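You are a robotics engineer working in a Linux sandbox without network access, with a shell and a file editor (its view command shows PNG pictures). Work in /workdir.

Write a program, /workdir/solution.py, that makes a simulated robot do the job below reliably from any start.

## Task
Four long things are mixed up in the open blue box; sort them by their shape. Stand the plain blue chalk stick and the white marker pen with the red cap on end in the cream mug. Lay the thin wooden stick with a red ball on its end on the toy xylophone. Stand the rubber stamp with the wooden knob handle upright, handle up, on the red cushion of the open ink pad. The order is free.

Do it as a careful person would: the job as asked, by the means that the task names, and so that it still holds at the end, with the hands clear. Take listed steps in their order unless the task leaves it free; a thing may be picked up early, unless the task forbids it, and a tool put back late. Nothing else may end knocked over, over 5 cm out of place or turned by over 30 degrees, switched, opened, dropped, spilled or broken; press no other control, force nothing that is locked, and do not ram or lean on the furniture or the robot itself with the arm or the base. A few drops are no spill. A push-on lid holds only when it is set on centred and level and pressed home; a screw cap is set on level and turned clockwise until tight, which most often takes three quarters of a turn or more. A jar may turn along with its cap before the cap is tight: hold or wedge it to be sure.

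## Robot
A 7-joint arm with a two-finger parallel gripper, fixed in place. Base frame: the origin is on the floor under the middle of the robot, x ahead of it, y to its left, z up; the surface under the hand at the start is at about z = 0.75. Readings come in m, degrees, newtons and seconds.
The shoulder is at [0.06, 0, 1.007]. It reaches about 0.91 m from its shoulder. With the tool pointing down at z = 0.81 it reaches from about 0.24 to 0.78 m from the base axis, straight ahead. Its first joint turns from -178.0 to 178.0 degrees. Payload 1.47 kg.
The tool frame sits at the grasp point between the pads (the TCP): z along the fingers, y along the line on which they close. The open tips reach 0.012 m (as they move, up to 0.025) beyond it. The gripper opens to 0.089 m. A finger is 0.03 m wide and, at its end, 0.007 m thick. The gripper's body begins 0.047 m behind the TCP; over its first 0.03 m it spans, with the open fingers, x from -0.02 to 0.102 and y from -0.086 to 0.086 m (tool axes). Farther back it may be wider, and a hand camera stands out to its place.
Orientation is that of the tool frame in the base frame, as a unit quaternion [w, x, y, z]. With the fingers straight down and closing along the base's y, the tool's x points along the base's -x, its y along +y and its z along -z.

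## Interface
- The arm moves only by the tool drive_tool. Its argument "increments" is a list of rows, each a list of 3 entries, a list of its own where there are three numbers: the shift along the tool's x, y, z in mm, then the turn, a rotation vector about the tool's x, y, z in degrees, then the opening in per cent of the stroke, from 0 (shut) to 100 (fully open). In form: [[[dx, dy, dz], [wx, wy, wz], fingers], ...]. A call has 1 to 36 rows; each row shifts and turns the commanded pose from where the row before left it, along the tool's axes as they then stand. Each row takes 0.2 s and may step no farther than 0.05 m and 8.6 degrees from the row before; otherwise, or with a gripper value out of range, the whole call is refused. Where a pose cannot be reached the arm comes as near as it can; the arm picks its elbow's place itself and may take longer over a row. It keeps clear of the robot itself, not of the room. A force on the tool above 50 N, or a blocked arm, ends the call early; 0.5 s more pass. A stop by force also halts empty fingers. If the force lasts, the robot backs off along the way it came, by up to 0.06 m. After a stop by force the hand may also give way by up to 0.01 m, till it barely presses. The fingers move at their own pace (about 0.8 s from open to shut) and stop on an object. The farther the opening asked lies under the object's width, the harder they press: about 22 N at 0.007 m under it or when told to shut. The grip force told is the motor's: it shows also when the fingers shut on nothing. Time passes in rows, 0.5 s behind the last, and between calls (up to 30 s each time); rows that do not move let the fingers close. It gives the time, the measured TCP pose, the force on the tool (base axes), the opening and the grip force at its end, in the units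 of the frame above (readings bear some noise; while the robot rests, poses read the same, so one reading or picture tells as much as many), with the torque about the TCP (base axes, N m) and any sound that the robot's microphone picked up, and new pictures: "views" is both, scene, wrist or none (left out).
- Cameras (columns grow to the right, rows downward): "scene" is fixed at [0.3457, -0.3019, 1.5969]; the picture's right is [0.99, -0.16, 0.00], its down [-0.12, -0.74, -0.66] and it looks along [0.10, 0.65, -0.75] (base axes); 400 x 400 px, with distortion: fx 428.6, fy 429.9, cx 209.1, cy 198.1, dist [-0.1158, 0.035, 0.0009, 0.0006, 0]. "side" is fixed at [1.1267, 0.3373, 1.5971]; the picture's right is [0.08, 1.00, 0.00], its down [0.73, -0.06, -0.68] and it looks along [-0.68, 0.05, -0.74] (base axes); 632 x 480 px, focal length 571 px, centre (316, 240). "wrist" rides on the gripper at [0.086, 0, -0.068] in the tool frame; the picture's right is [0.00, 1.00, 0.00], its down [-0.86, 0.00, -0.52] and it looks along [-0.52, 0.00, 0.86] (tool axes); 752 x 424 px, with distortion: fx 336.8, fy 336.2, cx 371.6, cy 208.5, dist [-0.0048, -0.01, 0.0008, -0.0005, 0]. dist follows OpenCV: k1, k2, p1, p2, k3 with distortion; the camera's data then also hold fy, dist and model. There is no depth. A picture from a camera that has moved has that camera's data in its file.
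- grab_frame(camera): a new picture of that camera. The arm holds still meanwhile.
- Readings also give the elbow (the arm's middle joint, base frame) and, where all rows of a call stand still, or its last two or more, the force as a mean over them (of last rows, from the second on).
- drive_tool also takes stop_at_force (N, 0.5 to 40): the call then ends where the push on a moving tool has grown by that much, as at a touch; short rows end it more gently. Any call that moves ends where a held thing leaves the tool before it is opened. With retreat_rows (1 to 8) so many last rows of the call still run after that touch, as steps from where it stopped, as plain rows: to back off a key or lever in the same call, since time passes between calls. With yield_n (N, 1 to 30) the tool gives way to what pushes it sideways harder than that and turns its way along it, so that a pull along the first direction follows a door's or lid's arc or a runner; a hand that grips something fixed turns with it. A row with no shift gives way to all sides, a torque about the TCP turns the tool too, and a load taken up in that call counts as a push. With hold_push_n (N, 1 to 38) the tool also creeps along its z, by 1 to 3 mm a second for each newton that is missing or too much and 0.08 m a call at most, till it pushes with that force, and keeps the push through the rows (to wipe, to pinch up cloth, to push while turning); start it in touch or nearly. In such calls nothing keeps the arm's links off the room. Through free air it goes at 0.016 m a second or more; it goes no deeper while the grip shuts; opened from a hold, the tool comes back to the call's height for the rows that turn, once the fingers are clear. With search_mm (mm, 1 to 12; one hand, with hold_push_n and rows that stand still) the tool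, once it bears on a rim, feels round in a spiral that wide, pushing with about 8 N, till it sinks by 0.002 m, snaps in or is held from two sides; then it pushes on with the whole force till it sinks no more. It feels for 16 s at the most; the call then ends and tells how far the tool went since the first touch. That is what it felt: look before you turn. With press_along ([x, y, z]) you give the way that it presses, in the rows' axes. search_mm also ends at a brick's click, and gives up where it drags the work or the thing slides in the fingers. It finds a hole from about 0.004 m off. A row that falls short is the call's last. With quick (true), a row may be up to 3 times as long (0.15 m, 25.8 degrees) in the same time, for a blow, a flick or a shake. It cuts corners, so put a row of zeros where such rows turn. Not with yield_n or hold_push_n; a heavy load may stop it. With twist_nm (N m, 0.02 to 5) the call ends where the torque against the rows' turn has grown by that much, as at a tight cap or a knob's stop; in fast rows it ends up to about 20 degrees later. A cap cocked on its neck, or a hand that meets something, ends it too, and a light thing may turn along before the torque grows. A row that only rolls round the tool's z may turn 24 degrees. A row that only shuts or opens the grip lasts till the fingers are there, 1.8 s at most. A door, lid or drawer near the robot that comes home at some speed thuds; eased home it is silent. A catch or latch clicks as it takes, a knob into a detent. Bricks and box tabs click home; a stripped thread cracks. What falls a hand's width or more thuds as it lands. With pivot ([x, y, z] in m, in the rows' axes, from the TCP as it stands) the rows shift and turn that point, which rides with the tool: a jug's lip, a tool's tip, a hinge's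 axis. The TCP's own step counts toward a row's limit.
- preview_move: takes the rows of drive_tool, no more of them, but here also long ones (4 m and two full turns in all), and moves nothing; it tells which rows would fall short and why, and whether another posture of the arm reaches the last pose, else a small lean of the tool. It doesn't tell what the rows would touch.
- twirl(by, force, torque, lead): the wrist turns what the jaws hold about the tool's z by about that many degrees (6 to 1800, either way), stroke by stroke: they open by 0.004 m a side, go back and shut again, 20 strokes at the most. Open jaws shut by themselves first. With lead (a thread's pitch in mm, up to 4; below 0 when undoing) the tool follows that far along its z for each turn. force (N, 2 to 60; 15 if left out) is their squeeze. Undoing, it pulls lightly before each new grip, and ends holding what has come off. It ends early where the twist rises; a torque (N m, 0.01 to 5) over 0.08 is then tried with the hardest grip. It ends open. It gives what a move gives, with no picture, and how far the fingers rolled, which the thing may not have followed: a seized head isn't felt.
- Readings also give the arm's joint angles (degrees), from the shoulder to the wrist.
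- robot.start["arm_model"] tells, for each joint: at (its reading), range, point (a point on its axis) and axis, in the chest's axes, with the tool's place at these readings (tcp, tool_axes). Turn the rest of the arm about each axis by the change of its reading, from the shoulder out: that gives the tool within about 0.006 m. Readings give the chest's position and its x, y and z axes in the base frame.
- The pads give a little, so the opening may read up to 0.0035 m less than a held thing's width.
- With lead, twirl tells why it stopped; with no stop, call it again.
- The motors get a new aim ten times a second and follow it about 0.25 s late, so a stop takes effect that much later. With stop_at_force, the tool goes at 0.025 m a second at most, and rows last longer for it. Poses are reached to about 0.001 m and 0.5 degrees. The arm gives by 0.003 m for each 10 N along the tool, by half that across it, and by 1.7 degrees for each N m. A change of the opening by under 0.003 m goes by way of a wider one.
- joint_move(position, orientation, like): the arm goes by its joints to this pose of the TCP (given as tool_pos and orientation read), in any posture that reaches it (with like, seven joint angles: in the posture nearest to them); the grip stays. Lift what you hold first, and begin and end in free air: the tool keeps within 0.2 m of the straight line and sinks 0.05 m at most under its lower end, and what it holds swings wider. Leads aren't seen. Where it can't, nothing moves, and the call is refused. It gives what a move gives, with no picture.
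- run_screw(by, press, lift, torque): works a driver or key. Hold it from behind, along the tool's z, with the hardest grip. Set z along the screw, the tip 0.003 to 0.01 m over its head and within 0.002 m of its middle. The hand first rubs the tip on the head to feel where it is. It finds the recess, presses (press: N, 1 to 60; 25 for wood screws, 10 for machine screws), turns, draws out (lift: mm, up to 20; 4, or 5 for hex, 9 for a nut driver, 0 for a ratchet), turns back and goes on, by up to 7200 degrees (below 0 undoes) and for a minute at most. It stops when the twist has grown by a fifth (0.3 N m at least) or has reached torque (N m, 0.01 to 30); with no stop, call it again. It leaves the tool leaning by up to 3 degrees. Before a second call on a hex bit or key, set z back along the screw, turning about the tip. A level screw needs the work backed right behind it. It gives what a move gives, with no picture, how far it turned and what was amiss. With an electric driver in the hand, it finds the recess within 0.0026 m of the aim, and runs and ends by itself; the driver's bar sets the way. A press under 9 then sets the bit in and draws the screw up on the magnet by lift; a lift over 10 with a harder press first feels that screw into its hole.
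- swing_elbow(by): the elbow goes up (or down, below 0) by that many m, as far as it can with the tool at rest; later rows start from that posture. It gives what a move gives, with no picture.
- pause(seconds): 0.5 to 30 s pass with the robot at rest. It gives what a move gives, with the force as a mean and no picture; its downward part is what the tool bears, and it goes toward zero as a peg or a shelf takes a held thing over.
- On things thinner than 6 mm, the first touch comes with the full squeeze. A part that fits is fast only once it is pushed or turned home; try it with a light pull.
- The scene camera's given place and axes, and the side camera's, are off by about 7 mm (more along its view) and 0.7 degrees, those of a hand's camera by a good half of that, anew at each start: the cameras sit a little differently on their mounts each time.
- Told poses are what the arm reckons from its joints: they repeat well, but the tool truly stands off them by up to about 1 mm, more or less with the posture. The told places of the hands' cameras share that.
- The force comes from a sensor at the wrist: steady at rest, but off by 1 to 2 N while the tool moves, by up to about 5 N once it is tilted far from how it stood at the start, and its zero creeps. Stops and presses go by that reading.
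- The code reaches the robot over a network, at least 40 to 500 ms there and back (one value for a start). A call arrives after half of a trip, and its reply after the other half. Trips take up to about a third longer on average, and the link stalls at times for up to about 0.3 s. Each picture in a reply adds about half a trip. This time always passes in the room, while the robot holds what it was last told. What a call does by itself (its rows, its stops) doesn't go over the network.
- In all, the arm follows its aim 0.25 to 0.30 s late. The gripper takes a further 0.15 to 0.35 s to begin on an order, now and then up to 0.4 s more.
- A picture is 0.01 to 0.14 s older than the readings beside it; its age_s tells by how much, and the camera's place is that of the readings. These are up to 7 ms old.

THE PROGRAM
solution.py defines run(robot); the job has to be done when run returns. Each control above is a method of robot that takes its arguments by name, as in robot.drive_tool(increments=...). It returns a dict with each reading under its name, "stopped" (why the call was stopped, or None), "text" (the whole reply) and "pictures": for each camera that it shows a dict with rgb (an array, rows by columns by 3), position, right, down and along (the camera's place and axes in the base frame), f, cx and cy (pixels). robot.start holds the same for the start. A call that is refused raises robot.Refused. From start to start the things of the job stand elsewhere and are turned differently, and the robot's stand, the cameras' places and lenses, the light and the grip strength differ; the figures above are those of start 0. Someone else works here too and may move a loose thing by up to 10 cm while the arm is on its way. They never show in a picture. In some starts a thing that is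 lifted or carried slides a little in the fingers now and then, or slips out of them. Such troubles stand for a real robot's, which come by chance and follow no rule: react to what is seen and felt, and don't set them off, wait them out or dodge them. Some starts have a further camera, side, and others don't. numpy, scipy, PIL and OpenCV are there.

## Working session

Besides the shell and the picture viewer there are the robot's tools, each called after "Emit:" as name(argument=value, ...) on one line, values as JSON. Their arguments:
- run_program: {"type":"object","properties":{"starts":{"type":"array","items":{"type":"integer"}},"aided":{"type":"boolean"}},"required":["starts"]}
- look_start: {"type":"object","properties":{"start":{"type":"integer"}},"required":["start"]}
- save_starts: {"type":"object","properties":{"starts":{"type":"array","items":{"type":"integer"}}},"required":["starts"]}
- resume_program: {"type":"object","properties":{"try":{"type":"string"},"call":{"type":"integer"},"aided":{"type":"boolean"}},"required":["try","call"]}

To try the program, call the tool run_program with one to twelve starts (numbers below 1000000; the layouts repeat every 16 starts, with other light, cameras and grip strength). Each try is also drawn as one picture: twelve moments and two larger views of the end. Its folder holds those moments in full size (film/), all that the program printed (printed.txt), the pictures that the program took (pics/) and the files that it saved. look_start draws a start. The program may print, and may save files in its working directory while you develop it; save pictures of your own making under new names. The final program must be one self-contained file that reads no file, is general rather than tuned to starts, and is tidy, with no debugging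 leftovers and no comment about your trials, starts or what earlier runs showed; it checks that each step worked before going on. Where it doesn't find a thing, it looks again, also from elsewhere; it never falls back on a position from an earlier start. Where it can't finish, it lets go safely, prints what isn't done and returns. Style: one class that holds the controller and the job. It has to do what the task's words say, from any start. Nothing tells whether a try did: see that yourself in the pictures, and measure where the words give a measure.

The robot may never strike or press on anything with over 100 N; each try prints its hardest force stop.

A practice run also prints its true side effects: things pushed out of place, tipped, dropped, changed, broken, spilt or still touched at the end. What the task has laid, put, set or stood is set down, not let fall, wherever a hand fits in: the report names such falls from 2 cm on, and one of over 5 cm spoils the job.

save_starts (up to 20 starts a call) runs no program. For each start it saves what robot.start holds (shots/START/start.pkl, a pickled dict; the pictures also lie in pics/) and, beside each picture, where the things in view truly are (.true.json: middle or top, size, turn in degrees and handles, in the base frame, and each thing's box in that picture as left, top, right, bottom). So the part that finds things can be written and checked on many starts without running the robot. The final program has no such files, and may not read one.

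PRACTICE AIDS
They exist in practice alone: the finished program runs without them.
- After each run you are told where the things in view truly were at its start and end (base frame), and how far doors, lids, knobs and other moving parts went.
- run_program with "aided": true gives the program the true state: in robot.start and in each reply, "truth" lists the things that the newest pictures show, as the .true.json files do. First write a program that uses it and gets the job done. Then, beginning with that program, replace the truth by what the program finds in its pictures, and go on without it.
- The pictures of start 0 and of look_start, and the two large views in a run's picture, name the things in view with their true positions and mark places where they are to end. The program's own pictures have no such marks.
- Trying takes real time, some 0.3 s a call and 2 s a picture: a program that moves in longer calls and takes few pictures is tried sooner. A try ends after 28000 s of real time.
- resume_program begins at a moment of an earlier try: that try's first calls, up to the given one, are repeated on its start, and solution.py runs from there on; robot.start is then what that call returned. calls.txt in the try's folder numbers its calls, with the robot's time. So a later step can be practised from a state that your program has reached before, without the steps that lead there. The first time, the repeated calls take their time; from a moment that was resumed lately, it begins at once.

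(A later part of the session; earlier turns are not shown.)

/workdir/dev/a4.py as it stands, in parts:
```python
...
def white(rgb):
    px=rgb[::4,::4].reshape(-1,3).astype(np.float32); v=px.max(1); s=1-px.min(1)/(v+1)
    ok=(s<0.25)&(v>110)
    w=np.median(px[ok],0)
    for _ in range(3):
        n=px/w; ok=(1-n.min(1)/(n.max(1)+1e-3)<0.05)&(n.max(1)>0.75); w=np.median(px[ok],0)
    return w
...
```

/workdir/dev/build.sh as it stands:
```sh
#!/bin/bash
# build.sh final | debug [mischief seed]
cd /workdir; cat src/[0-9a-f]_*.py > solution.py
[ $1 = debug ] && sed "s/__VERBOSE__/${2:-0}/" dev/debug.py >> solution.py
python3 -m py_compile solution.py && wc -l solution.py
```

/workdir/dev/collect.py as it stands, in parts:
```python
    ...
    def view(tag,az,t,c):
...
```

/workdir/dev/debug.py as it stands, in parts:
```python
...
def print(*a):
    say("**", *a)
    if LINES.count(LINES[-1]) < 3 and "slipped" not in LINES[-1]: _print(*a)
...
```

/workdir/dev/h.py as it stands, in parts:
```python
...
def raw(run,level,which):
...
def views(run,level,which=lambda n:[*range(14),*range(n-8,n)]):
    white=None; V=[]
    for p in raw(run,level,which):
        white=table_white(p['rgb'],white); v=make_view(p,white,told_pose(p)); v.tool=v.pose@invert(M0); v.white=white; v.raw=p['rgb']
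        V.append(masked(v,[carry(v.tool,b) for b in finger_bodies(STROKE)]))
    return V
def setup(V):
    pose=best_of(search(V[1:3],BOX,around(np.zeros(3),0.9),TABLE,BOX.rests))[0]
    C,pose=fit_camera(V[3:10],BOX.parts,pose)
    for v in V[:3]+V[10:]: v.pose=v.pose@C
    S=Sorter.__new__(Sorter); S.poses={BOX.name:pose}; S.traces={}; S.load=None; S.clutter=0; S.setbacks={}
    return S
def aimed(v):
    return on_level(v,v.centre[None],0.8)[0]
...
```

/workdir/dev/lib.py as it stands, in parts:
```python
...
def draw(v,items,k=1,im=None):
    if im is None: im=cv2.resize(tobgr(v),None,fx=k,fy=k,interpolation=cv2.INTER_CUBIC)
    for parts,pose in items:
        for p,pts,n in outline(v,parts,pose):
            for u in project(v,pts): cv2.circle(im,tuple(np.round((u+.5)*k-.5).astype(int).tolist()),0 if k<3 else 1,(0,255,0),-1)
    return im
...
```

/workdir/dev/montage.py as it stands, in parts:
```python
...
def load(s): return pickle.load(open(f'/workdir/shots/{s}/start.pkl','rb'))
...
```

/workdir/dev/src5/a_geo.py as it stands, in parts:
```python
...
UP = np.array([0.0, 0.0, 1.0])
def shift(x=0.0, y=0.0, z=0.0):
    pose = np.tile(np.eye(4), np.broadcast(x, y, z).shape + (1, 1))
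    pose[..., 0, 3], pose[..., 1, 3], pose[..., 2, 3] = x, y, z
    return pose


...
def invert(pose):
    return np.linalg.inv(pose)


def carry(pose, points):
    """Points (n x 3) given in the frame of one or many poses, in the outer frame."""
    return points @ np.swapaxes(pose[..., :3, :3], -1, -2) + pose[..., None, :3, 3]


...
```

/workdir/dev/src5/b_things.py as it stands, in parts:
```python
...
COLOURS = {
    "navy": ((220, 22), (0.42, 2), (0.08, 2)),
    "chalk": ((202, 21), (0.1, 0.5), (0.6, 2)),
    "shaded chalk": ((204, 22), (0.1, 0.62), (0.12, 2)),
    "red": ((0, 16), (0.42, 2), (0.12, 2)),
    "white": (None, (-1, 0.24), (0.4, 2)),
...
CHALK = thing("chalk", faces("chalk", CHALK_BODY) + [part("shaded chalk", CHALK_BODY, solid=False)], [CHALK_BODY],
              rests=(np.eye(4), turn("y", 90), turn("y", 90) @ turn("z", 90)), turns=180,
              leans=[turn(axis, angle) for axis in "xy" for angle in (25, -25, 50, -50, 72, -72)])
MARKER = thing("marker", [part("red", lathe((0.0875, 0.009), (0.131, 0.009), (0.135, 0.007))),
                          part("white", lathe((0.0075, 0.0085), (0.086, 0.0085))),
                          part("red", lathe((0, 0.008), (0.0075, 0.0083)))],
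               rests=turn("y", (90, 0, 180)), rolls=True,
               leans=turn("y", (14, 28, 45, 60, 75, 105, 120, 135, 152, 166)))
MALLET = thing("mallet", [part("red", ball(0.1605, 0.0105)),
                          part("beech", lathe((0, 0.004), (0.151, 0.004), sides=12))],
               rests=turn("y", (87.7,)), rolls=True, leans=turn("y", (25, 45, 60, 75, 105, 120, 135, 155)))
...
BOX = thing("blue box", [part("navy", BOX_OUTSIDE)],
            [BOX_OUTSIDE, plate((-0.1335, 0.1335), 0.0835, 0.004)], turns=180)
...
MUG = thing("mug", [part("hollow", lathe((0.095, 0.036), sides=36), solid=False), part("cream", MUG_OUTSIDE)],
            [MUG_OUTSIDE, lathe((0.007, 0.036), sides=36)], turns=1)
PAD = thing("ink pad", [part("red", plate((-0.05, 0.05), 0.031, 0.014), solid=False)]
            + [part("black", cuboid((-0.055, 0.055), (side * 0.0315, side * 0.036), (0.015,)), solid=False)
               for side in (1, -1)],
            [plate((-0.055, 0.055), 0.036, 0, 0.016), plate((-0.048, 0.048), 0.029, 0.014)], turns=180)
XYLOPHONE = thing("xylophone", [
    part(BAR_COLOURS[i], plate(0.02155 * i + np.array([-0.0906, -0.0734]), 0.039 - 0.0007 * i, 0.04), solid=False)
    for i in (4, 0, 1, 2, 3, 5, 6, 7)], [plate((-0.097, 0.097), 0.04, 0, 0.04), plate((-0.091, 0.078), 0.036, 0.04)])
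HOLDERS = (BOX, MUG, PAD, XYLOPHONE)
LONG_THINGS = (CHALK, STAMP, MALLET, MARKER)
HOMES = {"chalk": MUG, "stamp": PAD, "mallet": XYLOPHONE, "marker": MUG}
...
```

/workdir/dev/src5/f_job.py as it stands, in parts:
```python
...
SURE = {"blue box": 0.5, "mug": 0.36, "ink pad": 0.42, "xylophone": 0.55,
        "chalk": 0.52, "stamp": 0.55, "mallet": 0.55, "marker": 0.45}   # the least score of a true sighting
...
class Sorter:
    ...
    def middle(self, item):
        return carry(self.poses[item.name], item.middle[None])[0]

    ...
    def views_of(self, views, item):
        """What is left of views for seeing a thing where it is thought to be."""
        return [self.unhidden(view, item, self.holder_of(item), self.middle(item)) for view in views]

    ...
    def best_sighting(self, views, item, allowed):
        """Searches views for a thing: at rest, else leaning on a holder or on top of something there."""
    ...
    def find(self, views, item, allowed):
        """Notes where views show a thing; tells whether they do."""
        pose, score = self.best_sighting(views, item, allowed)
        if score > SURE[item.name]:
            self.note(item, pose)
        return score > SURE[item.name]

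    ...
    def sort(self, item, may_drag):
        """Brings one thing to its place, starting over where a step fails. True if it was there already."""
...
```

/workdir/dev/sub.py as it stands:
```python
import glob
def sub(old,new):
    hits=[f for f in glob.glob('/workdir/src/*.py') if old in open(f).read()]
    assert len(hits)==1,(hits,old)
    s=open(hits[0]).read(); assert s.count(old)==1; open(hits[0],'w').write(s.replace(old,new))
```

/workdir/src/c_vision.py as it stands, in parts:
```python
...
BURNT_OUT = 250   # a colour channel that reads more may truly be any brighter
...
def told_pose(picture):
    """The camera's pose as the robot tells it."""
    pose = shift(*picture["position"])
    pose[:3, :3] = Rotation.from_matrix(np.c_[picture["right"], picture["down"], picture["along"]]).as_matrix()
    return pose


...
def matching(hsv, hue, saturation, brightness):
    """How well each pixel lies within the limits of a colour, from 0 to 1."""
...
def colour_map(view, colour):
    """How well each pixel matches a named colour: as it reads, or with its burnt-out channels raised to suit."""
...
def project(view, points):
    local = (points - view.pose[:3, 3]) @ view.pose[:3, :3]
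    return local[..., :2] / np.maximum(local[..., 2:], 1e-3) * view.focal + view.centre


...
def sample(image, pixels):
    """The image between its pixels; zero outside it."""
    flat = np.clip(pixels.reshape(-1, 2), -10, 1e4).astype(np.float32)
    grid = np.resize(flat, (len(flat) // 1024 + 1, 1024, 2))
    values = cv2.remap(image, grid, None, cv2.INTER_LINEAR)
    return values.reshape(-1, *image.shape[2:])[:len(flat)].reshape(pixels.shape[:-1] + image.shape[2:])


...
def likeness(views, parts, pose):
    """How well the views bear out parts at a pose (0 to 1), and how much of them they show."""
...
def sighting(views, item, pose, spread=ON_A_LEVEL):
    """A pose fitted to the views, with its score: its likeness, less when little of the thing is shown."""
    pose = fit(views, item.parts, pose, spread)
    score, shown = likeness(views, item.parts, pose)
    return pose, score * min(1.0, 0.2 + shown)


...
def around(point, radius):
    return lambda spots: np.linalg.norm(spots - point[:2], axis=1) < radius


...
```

```bash
cd /workdir/dev; cat > w4.py <<'EOF'
from h import *
run='035_start7010'
fs=sorted(glob.glob(f'/workdir/runs/{run}/pics/*_wrist.png')); print(len(fs))
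V=views(run,0,lambda n:range(10)); S=setup(V)
C=invert(told_pose(json.load(open(fs[0][:-3]+'json'))))@V[0].pose
mug=shift(0.45,-0.09,0.75)
pose,score=S.best_sighting(V[3:7],MUG,around(mug[:3,3],0.1)); print(pose[:3,3],score); mug=pose
# views that show the mug from near
rows=[]
for i,f in enumerate(fs):
    p=json.load(open(f[:-3]+'json')); T=told_pose(p); l=carry(invert(T),(mug[:3,3]+0.09*UP)[None])[0]
    if l[2]>0 and abs(l[0]/l[2])<0.8 and -0.5<l[1]/l[2]<0.3: rows.append((round(l[2],2),i,round(np.degrees(np.arccos((T[2,3]-0.84)/np.linalg.norm(l))))))
rows.sort(); print(rows[:30])
sel=[5,6]+[r[1] for r in rows[:20:2]]
W=views(run,0,lambda n:[0,1,2,3,4]+sel)[5:]; ims=[]
for v in W:
    v.pose=v.pose@C
    u=project(v,(mug[:3,3]+0.07*UP)[None])[0].astype(int); k=1; r=int(0.075*336/np.linalg.norm(v.pose[:3,3]-mug[:3,3]-0.09*UP))
    def crop(im): return cv2.resize(cv2.getRectSubPix(im,(2*r,2*r),(float(u[0]),float(u[1]))),(240,240),interpolation=cv2.INTER_CUBIC)
    m=np.dstack([0*v.clear+0.3*(1-v.clear),colour_map(v,'hollow'),colour_map(v,'cream')])
    ims.append(np.hstack([crop(draw(v,[(MUG.parts,mug)],1,v.raw[:,:,::-1].copy())),crop((m*255).astype(np.uint8))]))
    print(v.white.round(), np.round(likeness([v],MUG.parts,mug),2), [np.round(likeness([v],[p],mug)[0],2) for p in MUG.parts], round(S.best_sighting([v],MUG,around(mug[:3,3],0.1))[1],2))
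cv2.imwrite('v1.png',np.vstack([np.hstack(ims[i:i+3]) for i in range(0,12,3)]))
pose,score=S.best_sighting(V[7:10],MALLET,around(S.middle(BOX),0.2))
for v in V[7:10]:
    t=project(v,carry(pose,np.outer([0.02,0.06,0.1,0.14],UP))); print(sample(v.raw.astype(np.float32),t).round().tolist(), sample(cv2.cvtColor(v.image,cv2.COLOR_RGB2HSV),t).round(2).tolist(),sample(colour_map(v,'beech'),t).round(2))
EOF
python3 w4.py
```

```text
508
[ 0.4471 -0.0903  0.75  ] 0.3185403190024972
[(np.float64(0.36), 0, 25), (np.float64(0.37), 52, 6), (np.float64(0.37), 64, 6), (np.float64(0.37), 84, 6), (np.float64(0.37), 117, 6), (np.float64(0.37), 194, 6), (np.float64(0.37), 226, 6), (np.float64(0.37), 290, 6), (np.float64(0.37), 330, 6), (np.float64(0.37), 390, 6), (np.float64(0.37), 422, 6), (np.float64(0.37), 482, 6), (np.float64(0.44), 53, 35), (np.float64(0.44), 74, 35), (np.float64(0.44), 85, 35), (np.float64(0.44), 118, 35), (np.float64(0.44), 195, 35), (np.float64(0.44), 227, 35), (np.float64(0.44), 291, 35), (np.float64(0.44), 331, 35), (np.float64(0.44), 391, 35), (np.float64(0.44), 423, 35), (np.float64(0.44), 483, 35), (np.float64(0.45), 26, 35), (np.float64(0.45), 71, 36), (np.float64(0.45), 104, 36), (np.float64(0.45), 182, 35), (np.float64(0.45), 214, 35), (np.float64(0.45), 278, 36), (np.float64(0.45), 314, 36)]
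[339. 315. 292.] [0.4 1. ] [np.float64(0.77), np.float64(0.21)] 0.43
[344. 320. 297.] [0.28 1.  ] [np.float64(0.45), np.float64(0.17)] 0.27
[337. 314. 291.] [0.68 1.  ] [np.float64(0.97), np.float64(0.47)] 0.68
[338. 315. 291.] [0.39 1.  ] [np.float64(0.71), np.float64(0.21)] 0.45
[337. 313. 290.] [0.44 1.  ] [np.float64(0.8), np.float64(0.24)] 0.42
[338. 315. 291.] [0.35 1.  ] [np.float64(0.65), np.float64(0.19)] 0.44
[336. 313. 289.] [0.48 1.  ] [np.float64(0.81), np.float64(0.28)] 0.42
[338. 315. 291.] [0.32 1.  ] [np.float64(0.51), np.float64(0.2)] 0.39
[336. 313. 290.] [0.38 1.  ] [np.float64(0.51), np.float64(0.28)] 0.41
[333. 310. 287.] [0.48 1.  ] [np.float64(0.71), np.float64(0.32)] 0.54
[336. 312. 289.] [0.39 1.  ] [np.float64(0.52), np.float64(0.3)] 0.45
[338. 315. 291.] [0.33 1.  ] [np.float64(0.41), np.float64(0.26)] 0.36
[[168.0, 139.0, 109.0], [255.0, 255.0, 250.0], [255.0, 255.0, 247.0], [255.0, 255.0, 219.0]] [[33.220001220703125, 0.23999999463558197, 0.47999998927116394], [206.5500030517578, 0.11999999731779099, 0.8399999737739563], [202.5399932861328, 0.10999999940395355, 0.8299999833106995], [114.41000366210938, 0.07999999821186066, 0.7900000214576721]] [1. 0. 0. 1.]
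[[199.0, 167.0, 132.0], [255.0, 255.0, 253.0], [255.0, 255.0, 254.0], [255.0, 255.0, 253.0]] [[34.09000015258789, 0.23000000417232513, 0.5600000023841858], [210.0500030517578, 0.12999999523162842, 0.8399999737739563], [210.55999755859375, 0.12999999523162842, 0.8500000238418579], [209.35000610351562, 0.12999999523162842, 0.8399999737739563]] [1. 0. 0. 0.]
[[170.0, 143.0, 114.0], [255.0, 255.0, 248.0], [255.0, 255.0, 245.0], [255.0, 255.0, 240.0]] [[33.130001068115234, 0.2199999988079071, 0.47999998927116394], [203.39999389648438, 0.10999999940395355, 0.8299999833106995], [200.1199951171875, 0.10000000149011612, 0.8199999928474426], [185.2899932861328, 0.07999999821186066, 0.800000011920929]] [1.   0.   0.   0.11]
```

View /workdir/dev/v1.png

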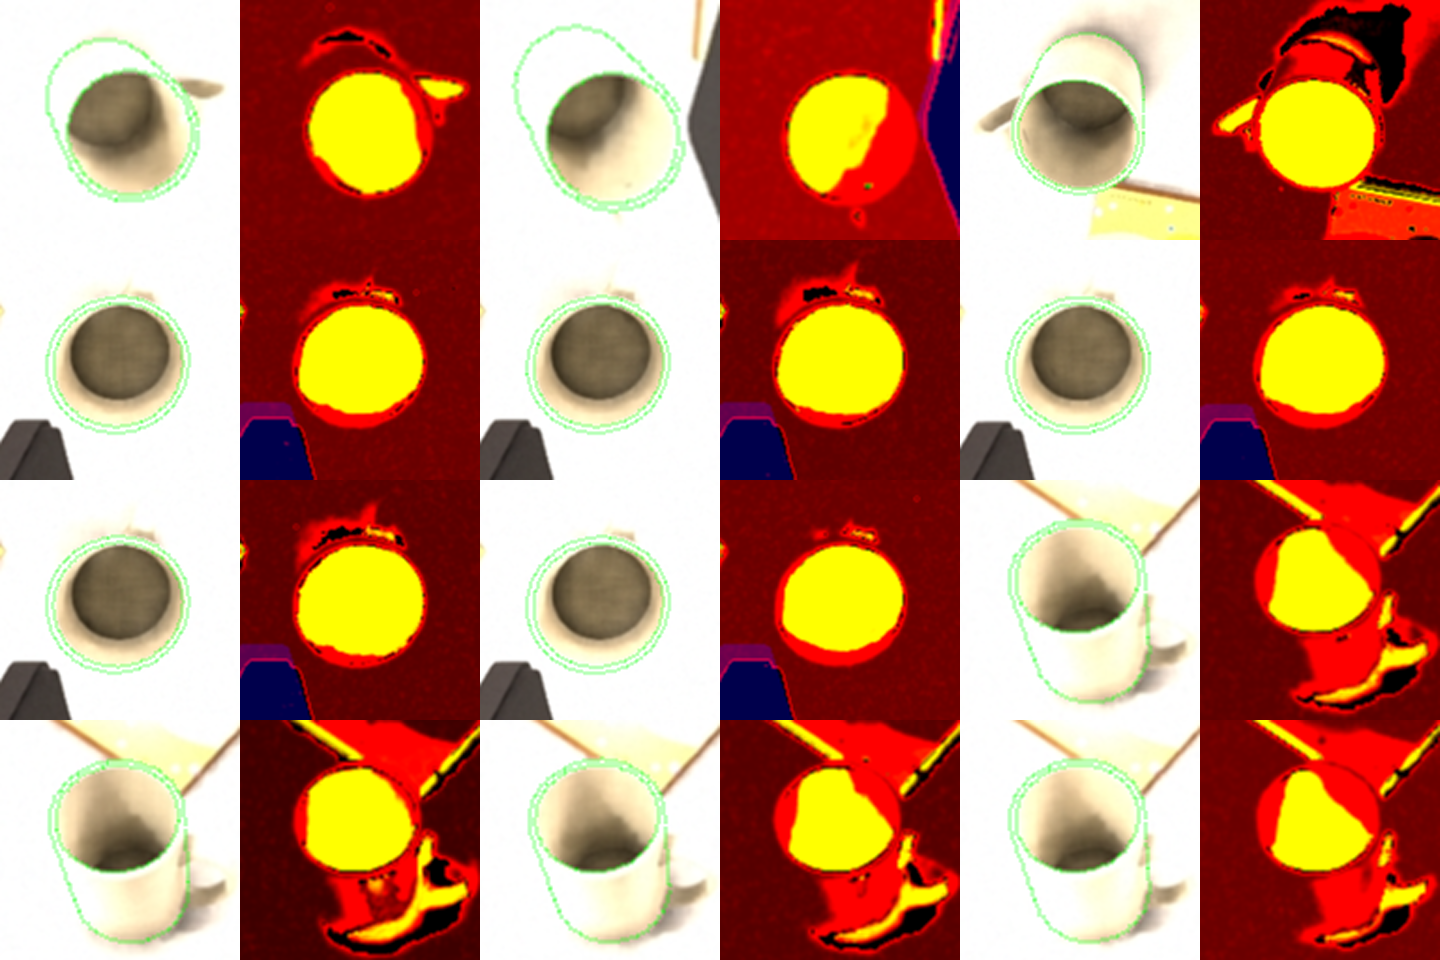

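```bash
cd /workdir/dev; python3 - <<'EOF'
from sub import sub
sub('''        hue, saturation, brightness = COLOURS[colour]
        match = matching(view.hsv, hue, saturation, brightness)
        if hue:
            tint = cv2.cvtColor(np.float32([[[hue[0], saturation[0] + 0.15, 1]]]), cv2.COLOR_HSV2RGB)
            raised = view.image + view.burnt * ((view.image / tint).max(2, keepdims=True) * tint - view.image)
            match = np.maximum(match, matching(cv2.cvtColor(raised, cv2.COLOR_RGB2HSV), hue, saturation,
                                               (brightness[0], min(brightness[1], 1.1))))
        view.colours[colour] = match
''','''        hue, saturation, _ = limits = COLOURS[colour]
        match = matching(view.hsv, *limits)
        if hue:
            tint = cv2.cvtColor(np.float32([[[hue[0], saturation[0] + 0.15, 1]]]), cv2.COLOR_HSV2RGB)
            raised = view.image + view.burnt * ((view.image / tint).max(2, keepdims=True) * tint - view.image)
            hsv = cv2.cvtColor(raised, cv2.COLOR_RGB2HSV)
            credible = np.clip((1.35 - hsv[..., 2]) / 0.3, 0, 1)   # little is brighter than the table
            match = np.maximum(match, credible * matching(hsv, *limits))
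        view.colours[colour] = match
''')
sub('''            tally[id(piece)] += edge.sum(), len(edge), sample(match, probes) @ clear, clear.sum()
''','''            blank = np.minimum(sample(view.burnt, pixels - 2 * normals), sample(view.burnt, pixels + 2 * normals))
            telling = 1 - blank.min(1) * (inside > 0.2)   # no edge shows where both sides are burnt out
            tally[id(piece)] += edge @ telling, telling.sum(), sample(match, probes) @ clear, clear.sum()
''')
EOF
export OMP_NUM_THREADS=1 OPENBLAS_NUM_THREADS=1
(python3 h.py new 330 035_start7001 035_start7007 035_start7012 035_start7014  > h_a.txt 2>&1; python3 h.py new 280 035_start7001 035_start7014 >> h_a.txt 2>&1 ) &
python3 h.py new 0 035_start7010 034_start500 035_start7011 032_start312 > h_b.txt 2>&1; python3 w4.py | sed -n 4,15p; wait; cat h_a.txt h_b.txt
```

```text
[339. 315. 292.] [0.43 1.  ] [np.float64(0.78), np.float64(0.24)] 0.44
[344. 320. 297.] [0.36 1.  ] [np.float64(0.46), np.float64(0.29)] 0.34
[337. 314. 291.] [0.69 1.  ] [np.float64(0.97), np.float64(0.49)] 0.69
[338. 315. 291.] [0.43 1.  ] [np.float64(0.72), np.float64(0.26)] 0.52
[337. 313. 290.] [0.48 1.  ] [np.float64(0.79), np.float64(0.29)] 0.47
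[338. 315. 291.] [0.4 1. ] [np.float64(0.66), np.float64(0.24)] 0.52
[336. 313. 289.] [0.52 1.  ] [np.float64(0.81), np.float64(0.34)] 0.46
[338. 315. 291.] [0.38 1.  ] [np.float64(0.52), np.float64(0.28)] 0.49
[336. 313. 290.] [0.43 1.  ] [np.float64(0.5), np.float64(0.37)] 0.43
[333. 310. 287.] [0.52 1.  ] [np.float64(0.72), np.float64(0.38)] 0.55
[336. 312. 289.] [0.44 1.  ] [np.float64(0.52), np.float64(0.38)] 0.44
[338. 315. 291.] [0.4 1. ] [np.float64(0.42), np.float64(0.38)] 0.39
7001 330 w321 smug 64 sink 51 sxyl 73 scha 91 ssta 94 smal 94 smar 90 pcha 83(176) pmug 62 emug 44 emar 86 echa 77 eink 56 esta 88 exyl 67 emal 93 25s
7007 330 w318 smug 59 sink 62 sxyl 70 scha 89 ssta 94 smal 93 smar 91 pcha 76(177) pmug 65 emug 47 emar 94 echa 97(137) eink 68 esta 93 exyl 69 emal 92 25s
7012 330 w316 smug 53 sink 58 sxyl 65 scha 92 ssta 94 smal 95 smar 90 pcha 91(129) pmug 64 emug 39 emar 93 echa 86(127) eink 63 esta 88 exyl 72 emal 94 15s
7014 330 w320 smug 57 sink 59 sxyl 23!(571) scha 88 ssta 94 smal 94 smar 87 pcha 80 pmug 74 emug 39 emar 89 echa 94(128) eink 62 esta 90 exyl 66 emal 93 13s
7001 280 w300 smug 68 sink 54 sxyl 81 scha 93 ssta 94 smal 95 smar 89 pcha 75 pmug 64 emug 45 emar 87 echa 76 eink 57 esta 88 exyl 68 emal 95 15s
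7014 280 w300 smug 71 sink 60 sxyl 17!(641) scha 90 ssta 94 smal 94 smar 87 pcha 82 pmug 80 emug 42 emar 89 echa 84 eink 62 esta 90 exyl 66 emal 93 17s
7010 0 w320 smug 36 sink 64 sxyl 67 scha 89 ssta 93 smal 78 smar 89 pcha 78 pmug 10! 14s
500 0 w259 smug 80 sink 63 sxyl 91 scha 88 ssta 94 smal 94 smar 91 pcha 69 pmug 78 emug 54 emar 89 echa 88 eink 58 esta 84 exyl 75 emal 93 26s
7011 0 w240 smug 71 sink 48 sxyl 84 scha 81 ssta 95 smal 95 smar 88 pcha 68 pmug 67 emug 53 emar 86 echa 88 eink 47 esta 88 exyl 74 emal 93 14s
312 0 w272 smug 66 sink 65 sxyl 89 scha 89 ssta 94 smal 95 smar 89 pcha 75 pmug 81 emug 49 emar 76 echa 77 eink 62 esta 88 exyl 71 emal 95 13s
```

```bash
cd /workdir/dev; python3 - <<'EOF'
from sub import sub
sub('''            credible = np.clip((1.35 - hsv[..., 2]) / 0.3, 0, 1)   # little is brighter than the table
            match = np.maximum(match, credible * matching(hsv, *limits))
''','''            credible = np.clip((1.45 - hsv[..., 2]) / 0.3, 0, 1)   # little is brighter than the table
            match = np.maximum(match, credible * (1 - 0.55 * view.glare) * matching(hsv, *limits))
''')
sub('''            blank = np.minimum(sample(view.burnt, pixels - 2 * normals), sample(view.burnt, pixels + 2 * normals))
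            telling = 1 - blank.min(1) * (inside > 0.2)   # no edge shows where both sides are burnt out
            tally[id(piece)] += edge @ telling, telling.sum(), sample(match, probes) @ clear, clear.sum()
''','''            blank = sample(view.burnt, pixels).min(1).sum()
            tally[id(piece)] += edge.sum(), blank, len(edge), sample(match, probes) @ clear, clear.sum()
''')
sub("tally = {id(piece): np.zeros(4) for piece in parts}","tally = {id(piece): np.zeros(5) for piece in parts}")
sub("    edge, edges, fill, fills = np.transpose","    edge, blank, edges, fill, fills = np.transpose")
sub('''   # a part behind the others tells little
''','''   # a part behind the others tells little,
    weights *= 1 - 0.7 * blank / (edges + 1)                    # and so does one that is burnt out
''')
sub('''    clear = np.zeros((height, width), np.float32)
    clear[3:-3, 3:-3] = 1
''','''    burnt = cv2.GaussianBlur(np.float32(rgb > BURNT_OUT), (0, 0), 0.6)
    glare = np.clip((image - 0.8) / 0.1, burnt, 1).min(2)   # what may well be the table in full light
    clear = np.zeros((height, width), np.float32)
    clear[3:-3, 3:-3] = 1
''')
sub('''                           burnt=cv2.GaussianBlur(np.float32(rgb > BURNT_OUT), (0, 0), 0.6), pose=pose,
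                           focal=focal, centre=centre, clear=clear, shade=0.0, colours={}, blobs={})
''','''                           burnt=burnt, glare=glare, pose=pose, focal=focal, centre=centre, clear=clear,
                           shade=0.0, colours={}, blobs={})
''')
EOF
export OMP_NUM_THREADS=1 OPENBLAS_NUM_THREADS=1
(python3 h.py new 330 035_start7001 035_start7007 035_start7012 035_start7014  > h_a.txt 2>&1; python3 h.py new 280 035_start7001 035_start7014 >> h_a.txt 2>&1 ) &
python3 h.py new 0 035_start7010 034_start500 035_start7011 032_start312 > h_b.txt 2>&1; python3 w4.py | sed -n 4,15p; wait; cat h_a.txt h_b.txt
```

```text
[339. 315. 292.] [0.47 1.  ] [np.float64(0.78), np.float64(0.21)] 0.48
[344. 320. 297.] [0.34 1.  ] [np.float64(0.45), np.float64(0.17)] 0.34
[337. 314. 291.] [0.71 1.  ] [np.float64(0.97), np.float64(0.48)] 0.7
[338. 315. 291.] [0.49 1.  ] [np.float64(0.71), np.float64(0.21)] 0.49
[337. 313. 290.] [0.54 1.  ] [np.float64(0.79), np.float64(0.24)] 0.49
[338. 315. 291.] [0.44 1.  ] [np.float64(0.65), np.float64(0.19)] 0.45
[336. 313. 289.] [0.56 1.  ] [np.float64(0.81), np.float64(0.28)] 0.49
[338. 315. 291.] [0.37 1.  ] [np.float64(0.51), np.float64(0.19)] 0.39
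[336. 313. 290.] [0.4 1. ] [np.float64(0.5), np.float64(0.29)] 0.41
[333. 310. 287.] [0.51 1.  ] [np.float64(0.71), np.float64(0.33)] 0.55
[336. 312. 289.] [0.41 1.  ] [np.float64(0.51), np.float64(0.3)] 0.44
[338. 315. 291.] [0.34 1.  ] [np.float64(0.42), np.float64(0.26)] 0.37
7001 330 w321 smug 66 sink 51 sxyl 73 scha 80 ssta 94 smal 96 smar 90 pcha 58 pmug 56 emug 44 emar 86 echa 74 eink 56 esta 88 exyl 68 emal 93 20s
7007 330 w318 smug 58 sink 63 sxyl 66 scha 72 ssta 94 smal 95 smar 90 pcha 61 pmug 57 emug 44 emar 94 echa 70 eink 68 esta 93 exyl 69 emal 91 19s
7012 330 w316 smug 53 sink 58 sxyl 67 scha 82 ssta 94 smal 96 smar 90 pcha 74 pmug 57 emug 39 emar 94 echa 83 eink 63 esta 88 exyl 72 emal 94 15s
7014 330 w320 smug 63 sink 59 sxyl 67 scha 65 ssta 94 smal 95 smar 87 pcha 64 pmug 64 emug 38 emar 89 echa 73 eink 62 esta 90 exyl 66 emal 94 22s
7001 280 w300 smug 70 sink 54 sxyl 82 scha 93 ssta 94 smal 95 smar 89 pcha 75 pmug 61 emug 46 emar 87 echa 76 eink 57 esta 88 exyl 69 emal 95 13s
7014 280 w300 smug 73 sink 60 sxyl 80 scha 90 ssta 94 smal 94 smar 87 pcha 82 pmug 81 emug 40 emar 89 echa 84 eink 62 esta 90 exyl 66 emal 93 15s
7010 0 w320 smug 38 sink 64 sxyl 66 scha 72 ssta 94 smal 85 smar 88 pcha 57 pmug  8! 14s
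500 0 w259 smug 79 sink 63 sxyl 90 scha 88 ssta 94 smal 94 smar 91 pcha 69 pmug 77 emug 53 emar 89 echa 88 eink 58 esta 84 exyl 75 emal 95 16s
7011 0 w240 smug 71 sink 48 sxyl 84 scha 81 ssta 95 smal 95 smar 88 pcha 68 pmug 67 emug 53 emar 86 echa 88 eink 47 esta 88 exyl 74 emal 93 13s
312 0 w272 smug 65 sink 66 sxyl 89 scha 89 ssta 94 smal 95 smar 89 pcha 75 pmug 79 emug 48 emar 76 echa 77 eink 62 esta 88 exyl 71 emal 95 19s
```

```bash
cd /workdir/dev; cat > w5.py <<'EOF'
from h import *
run='035_start7010'
fs=sorted(glob.glob(f'/workdir/runs/{run}/pics/*_wrist.png'))
V=views(run,0,lambda n:range(130)); C0=V[0].pose.copy(); S=setup(V); box=S.middle(BOX)
for item in HOLDERS[1:]+LONG_THINGS: S.find(V[7:10] if item.name in HOMES else V[3:7],item,around(box,0.2 if item.name in HOMES else 0.8))
true={k:v.copy() for k,v in S.poses.items()}; print(list(true))
for i in list(range(10,36,2))+[52,84]:
    W=V[i:i+2]; t=aimed(W[0]); line=[]
    for item in (MUG,PAD,XYLOPHONE,CHALK,MALLET,MARKER):
        S.poses={k:v for k,v in true.items() if k!=item.name}; c=carry(true[item.name],item.middle[None])[0]
        pose,s=S.best_sighting(W,item,lambda at: around(t,0.4)(at)&~around(c,0.12)(at))
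        far=pose is not None and np.linalg.norm(carry(pose,item.middle[None])[0]-c)>0.03
        S.poses=dict(true); own=sighting(S.views_of(W,item),item,true[item.name])[1]
        line.append('%s %2d/%2d%s'%(item.name[:4],100*own,100*s*far,' FALSE'+str(carry(pose,item.middle[None])[0].round(2)) if far and s>SURE[item.name] else ''))
    print(i,t[:2].round(2),'  '.join(line),flush=True)
EOF
export OMP_NUM_THREADS=1 OPENBLAS_NUM_THREADS=1
(python3 h.py new 0 035_start7001 035_start7007 035_start7012 035_start7014 035_start7015 035_start7005 035_start7009 034_start506 > h_a.txt 2>&1 ) &
timeout 400 python3 w5.py; wait; cat h_a.txt
```

```text
['blue box', 'mug', 'ink pad', 'xylophone', 'chalk', 'stamp', 'mallet', 'marker']
10 [0.45 0.25] mug  0/14  ink  77/ 9  xylo 73/11  chal 57/31  mall 79/35  mark 84/23
12 [0.45 0.25] mug  0/15  ink  70/ 6  xylo 76/22  chal 47/33  mall 81/31  mark 79/22
14 [0.67 0.25] mug 16/17  ink  73/ 6  xylo 69/16  chal 33/43  mall 57/27  mark 64/28
16 [0.52 0.46] mug  0/20  ink  64/ 8  xylo 81/15  chal 51/41  mall 86/37  mark 76/27
18 [0.48 0.14] mug 38/21  ink  37/11  xylo 51/11  chal 48/35  mall 86/28  mark 83/32
20 [0.49 0.14] mug 25/ 7  ink  24/ 5  xylo 37/10  chal 34/42  mall 77/30  mark 79/19
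22 [0.27 0.38] mug  0/21  ink  71/ 6  xylo 67/ 7  chal 80/39  mall 79/29  mark 65/23
24 [0.27 0.12] mug 48/24  ink  62/ 9  xylo 39/17  chal 50/36  mall 70/26  mark 60/21
26 [0.52 0.04] mug 40/23  ink  51/15  xylo 68/12  chal 34/52 FALSE[0.87 0.15 0.79]  mall 75/37  mark 72/28
28 [0.9  0.25] mug  0/20  ink   0/ 7  xylo 73/12  chal  0/41  mall  0/18  mark  0/26
30 [0.73 0.6 ] mug  0/ 8  ink   0/ 9  xylo  0/ 9  chal  0/30  mall  0/18  mark  0/22
32 [0.35 0.69] mug  0/ 5  ink  48/ 4  xylo 16/ 9  chal  0/40  mall  0/30  mark  0/22
34 [0.04 0.44] mug  0/ 0  ink  61/ 0  xylo 24/ 6  chal 34/17  mall 36/29  mark 29/20
52 [ 0.35 -0.19] mug 47/24  ink  37/13  xylo  0/16  chal 50/23  mall 58/43  mark  9/39
84 [ 0.35 -0.19] mug 50/24  ink  39/12  xylo  0/13  chal 52/25  mall 60/44  mark 10/37
7001 0 w188 smug 74 sink 48 sxyl 87 scha 88 ssta 94 smal 96 smar 91 pcha 72 pmug 73 emug 54 emar 88 echa 76 eink 55 esta 87 exyl 70 emal 94 14s
7007 0 w198 smug 64 sink 62 sxyl 86 scha 86 ssta 94 smal 96 smar 91 pcha 70 pmug 78 emug 53 emar 95 echa 80 eink 68 esta 93 exyl 72 emal 94 14s
7012 0 w215 smug 71 sink 56 sxyl 86 scha 87 ssta 94 smal 97 smar 91 pcha 73 pmug 75 emug 52 emar 94 echa 83 eink 63 esta 88 exyl 74 emal 95 13s
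7014 0 w207 smug 81 sink 59 sxyl 85 scha 89 ssta 94 smal 95 smar 88 pcha 82 pmug 87 emug 50 emar 90 echa 84 eink 62 esta 90 exyl 68 emal 94 14s
7015 0 w210 smug 71 sink 63 sxyl 86 scha 90 ssta 94 smal 96 smar 90 pcha 70 pmug 85 emug 58 emar 93 echa 81 eink 70 esta 92 exyl 73 emal 95 16s
7005 0 w206 smug 74 sink 53 sxyl 87 scha 90 ssta 94 smal 95 smar 91 pcha 70 pmug 82 emug 60 emar 92 echa 85 eink 70 esta 93 exyl 70 emal 94 16s
7009 0 w212 smug 70 sink 50 sxyl 88 scha 85 ssta 94 smal 96 smar 91 pcha 70 pmug 73 emug 55 emar 90 echa 88 eink 60 esta 88 exyl 74 emal 96 20s
506 0 w219 smug 70 sink 66 sxyl 85 scha 87 ssta 94 smal 95 smar 89 pcha 74 pmug 77 emug 49 emar 92 echa 73 eink 59 esta 89 exyl 72 emal 93 13s
```

```bash
cd /workdir/dev; python3 - <<'EOF'
from sub import sub
sub('''    glare = np.clip((image - 0.8) / 0.1, burnt, 1).min(2)   # what may well be the table in full light
''','''    glare = np.clip((image - 0.8) / 0.1, burnt, 1).min(2)   # wide, bright stretches may well be the table
    glare *= np.clip(4 * cv2.blur(glare, (121, 121)) - 0.4, 0, 1)
''')
EOF
sed -i 's/for item in (MUG,PAD,XYLOPHONE,CHALK,MALLET,MARKER):/for item in (MUG,CHALK):/' w5.py
export OMP_NUM_THREADS=1 OPENBLAS_NUM_THREADS=1
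(python3 h.py new 330 035_start7001 035_start7007 035_start7012 035_start7014  > h_a.txt 2>&1; python3 h.py new 0 035_start7010 >> h_a.txt ) &
timeout 400 python3 w5.py; wait; cat h_a.txt; ./build.sh final; awk 'length>120' ../solution.py
```

```text
['blue box', 'mug', 'ink pad', 'xylophone', 'chalk', 'stamp', 'mallet', 'marker']
10 [0.45 0.25] mug  0/15  chal 78/31
12 [0.45 0.25] mug  0/15  chal 67/33
14 [0.67 0.25] mug 16/17  chal 50/43
16 [0.52 0.46] mug  0/20  chal 58/40
18 [0.48 0.14] mug 38/21  chal 66/36
20 [0.49 0.14] mug 25/ 7  chal 52/43
22 [0.27 0.38] mug  0/21  chal 80/44
24 [0.27 0.12] mug 48/23  chal 72/36
26 [0.52 0.04] mug 40/23  chal 60/51
28 [0.9  0.25] mug  0/21  chal  0/43
30 [0.73 0.6 ] mug  0/ 8  chal  0/30
32 [0.35 0.69] mug  0/ 5  chal  0/40
34 [0.04 0.44] mug  0/ 0  chal 41/23
52 [ 0.35 -0.19] mug 47/24  chal 69/25
84 [ 0.35 -0.19] mug 51/22  chal 69/28
7001 330 w321 smug 66 sink 51 sxyl 73 scha 91 ssta 94 smal 96 smar 90 pcha 68 pmug 56 emug 44 emar 86 echa 74 eink 56 esta 88 exyl 68 emal 93 20s
7007 330 w318 smug 57 sink 62 sxyl 66 scha 88 ssta 94 smal 96 smar 90 pcha 70 pmug 58 emug 44 emar 94 echa 73 eink 68 esta 93 exyl 69 emal 91 20s
7012 330 w316 smug 53 sink 58 sxyl 67 scha 92 ssta 94 smal 96 smar 90 pcha 74 pmug 57 emug 39 emar 94 echa 83 eink 63 esta 88 exyl 72 emal 94 16s
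7014 330 w320 smug 63 sink 59 sxyl 67 scha 85 ssta 94 smal 95 smar 87 pcha 80 pmug 65 emug 38 emar 89 echa 73 eink 62 esta 90 exyl 66 emal 94 17s
7010 0 w320 smug 38 sink 64 sxyl 66 scha 83 ssta 94 smal 90 smar 88 pcha 78 pmug  8! 12s
1582 solution.py
```

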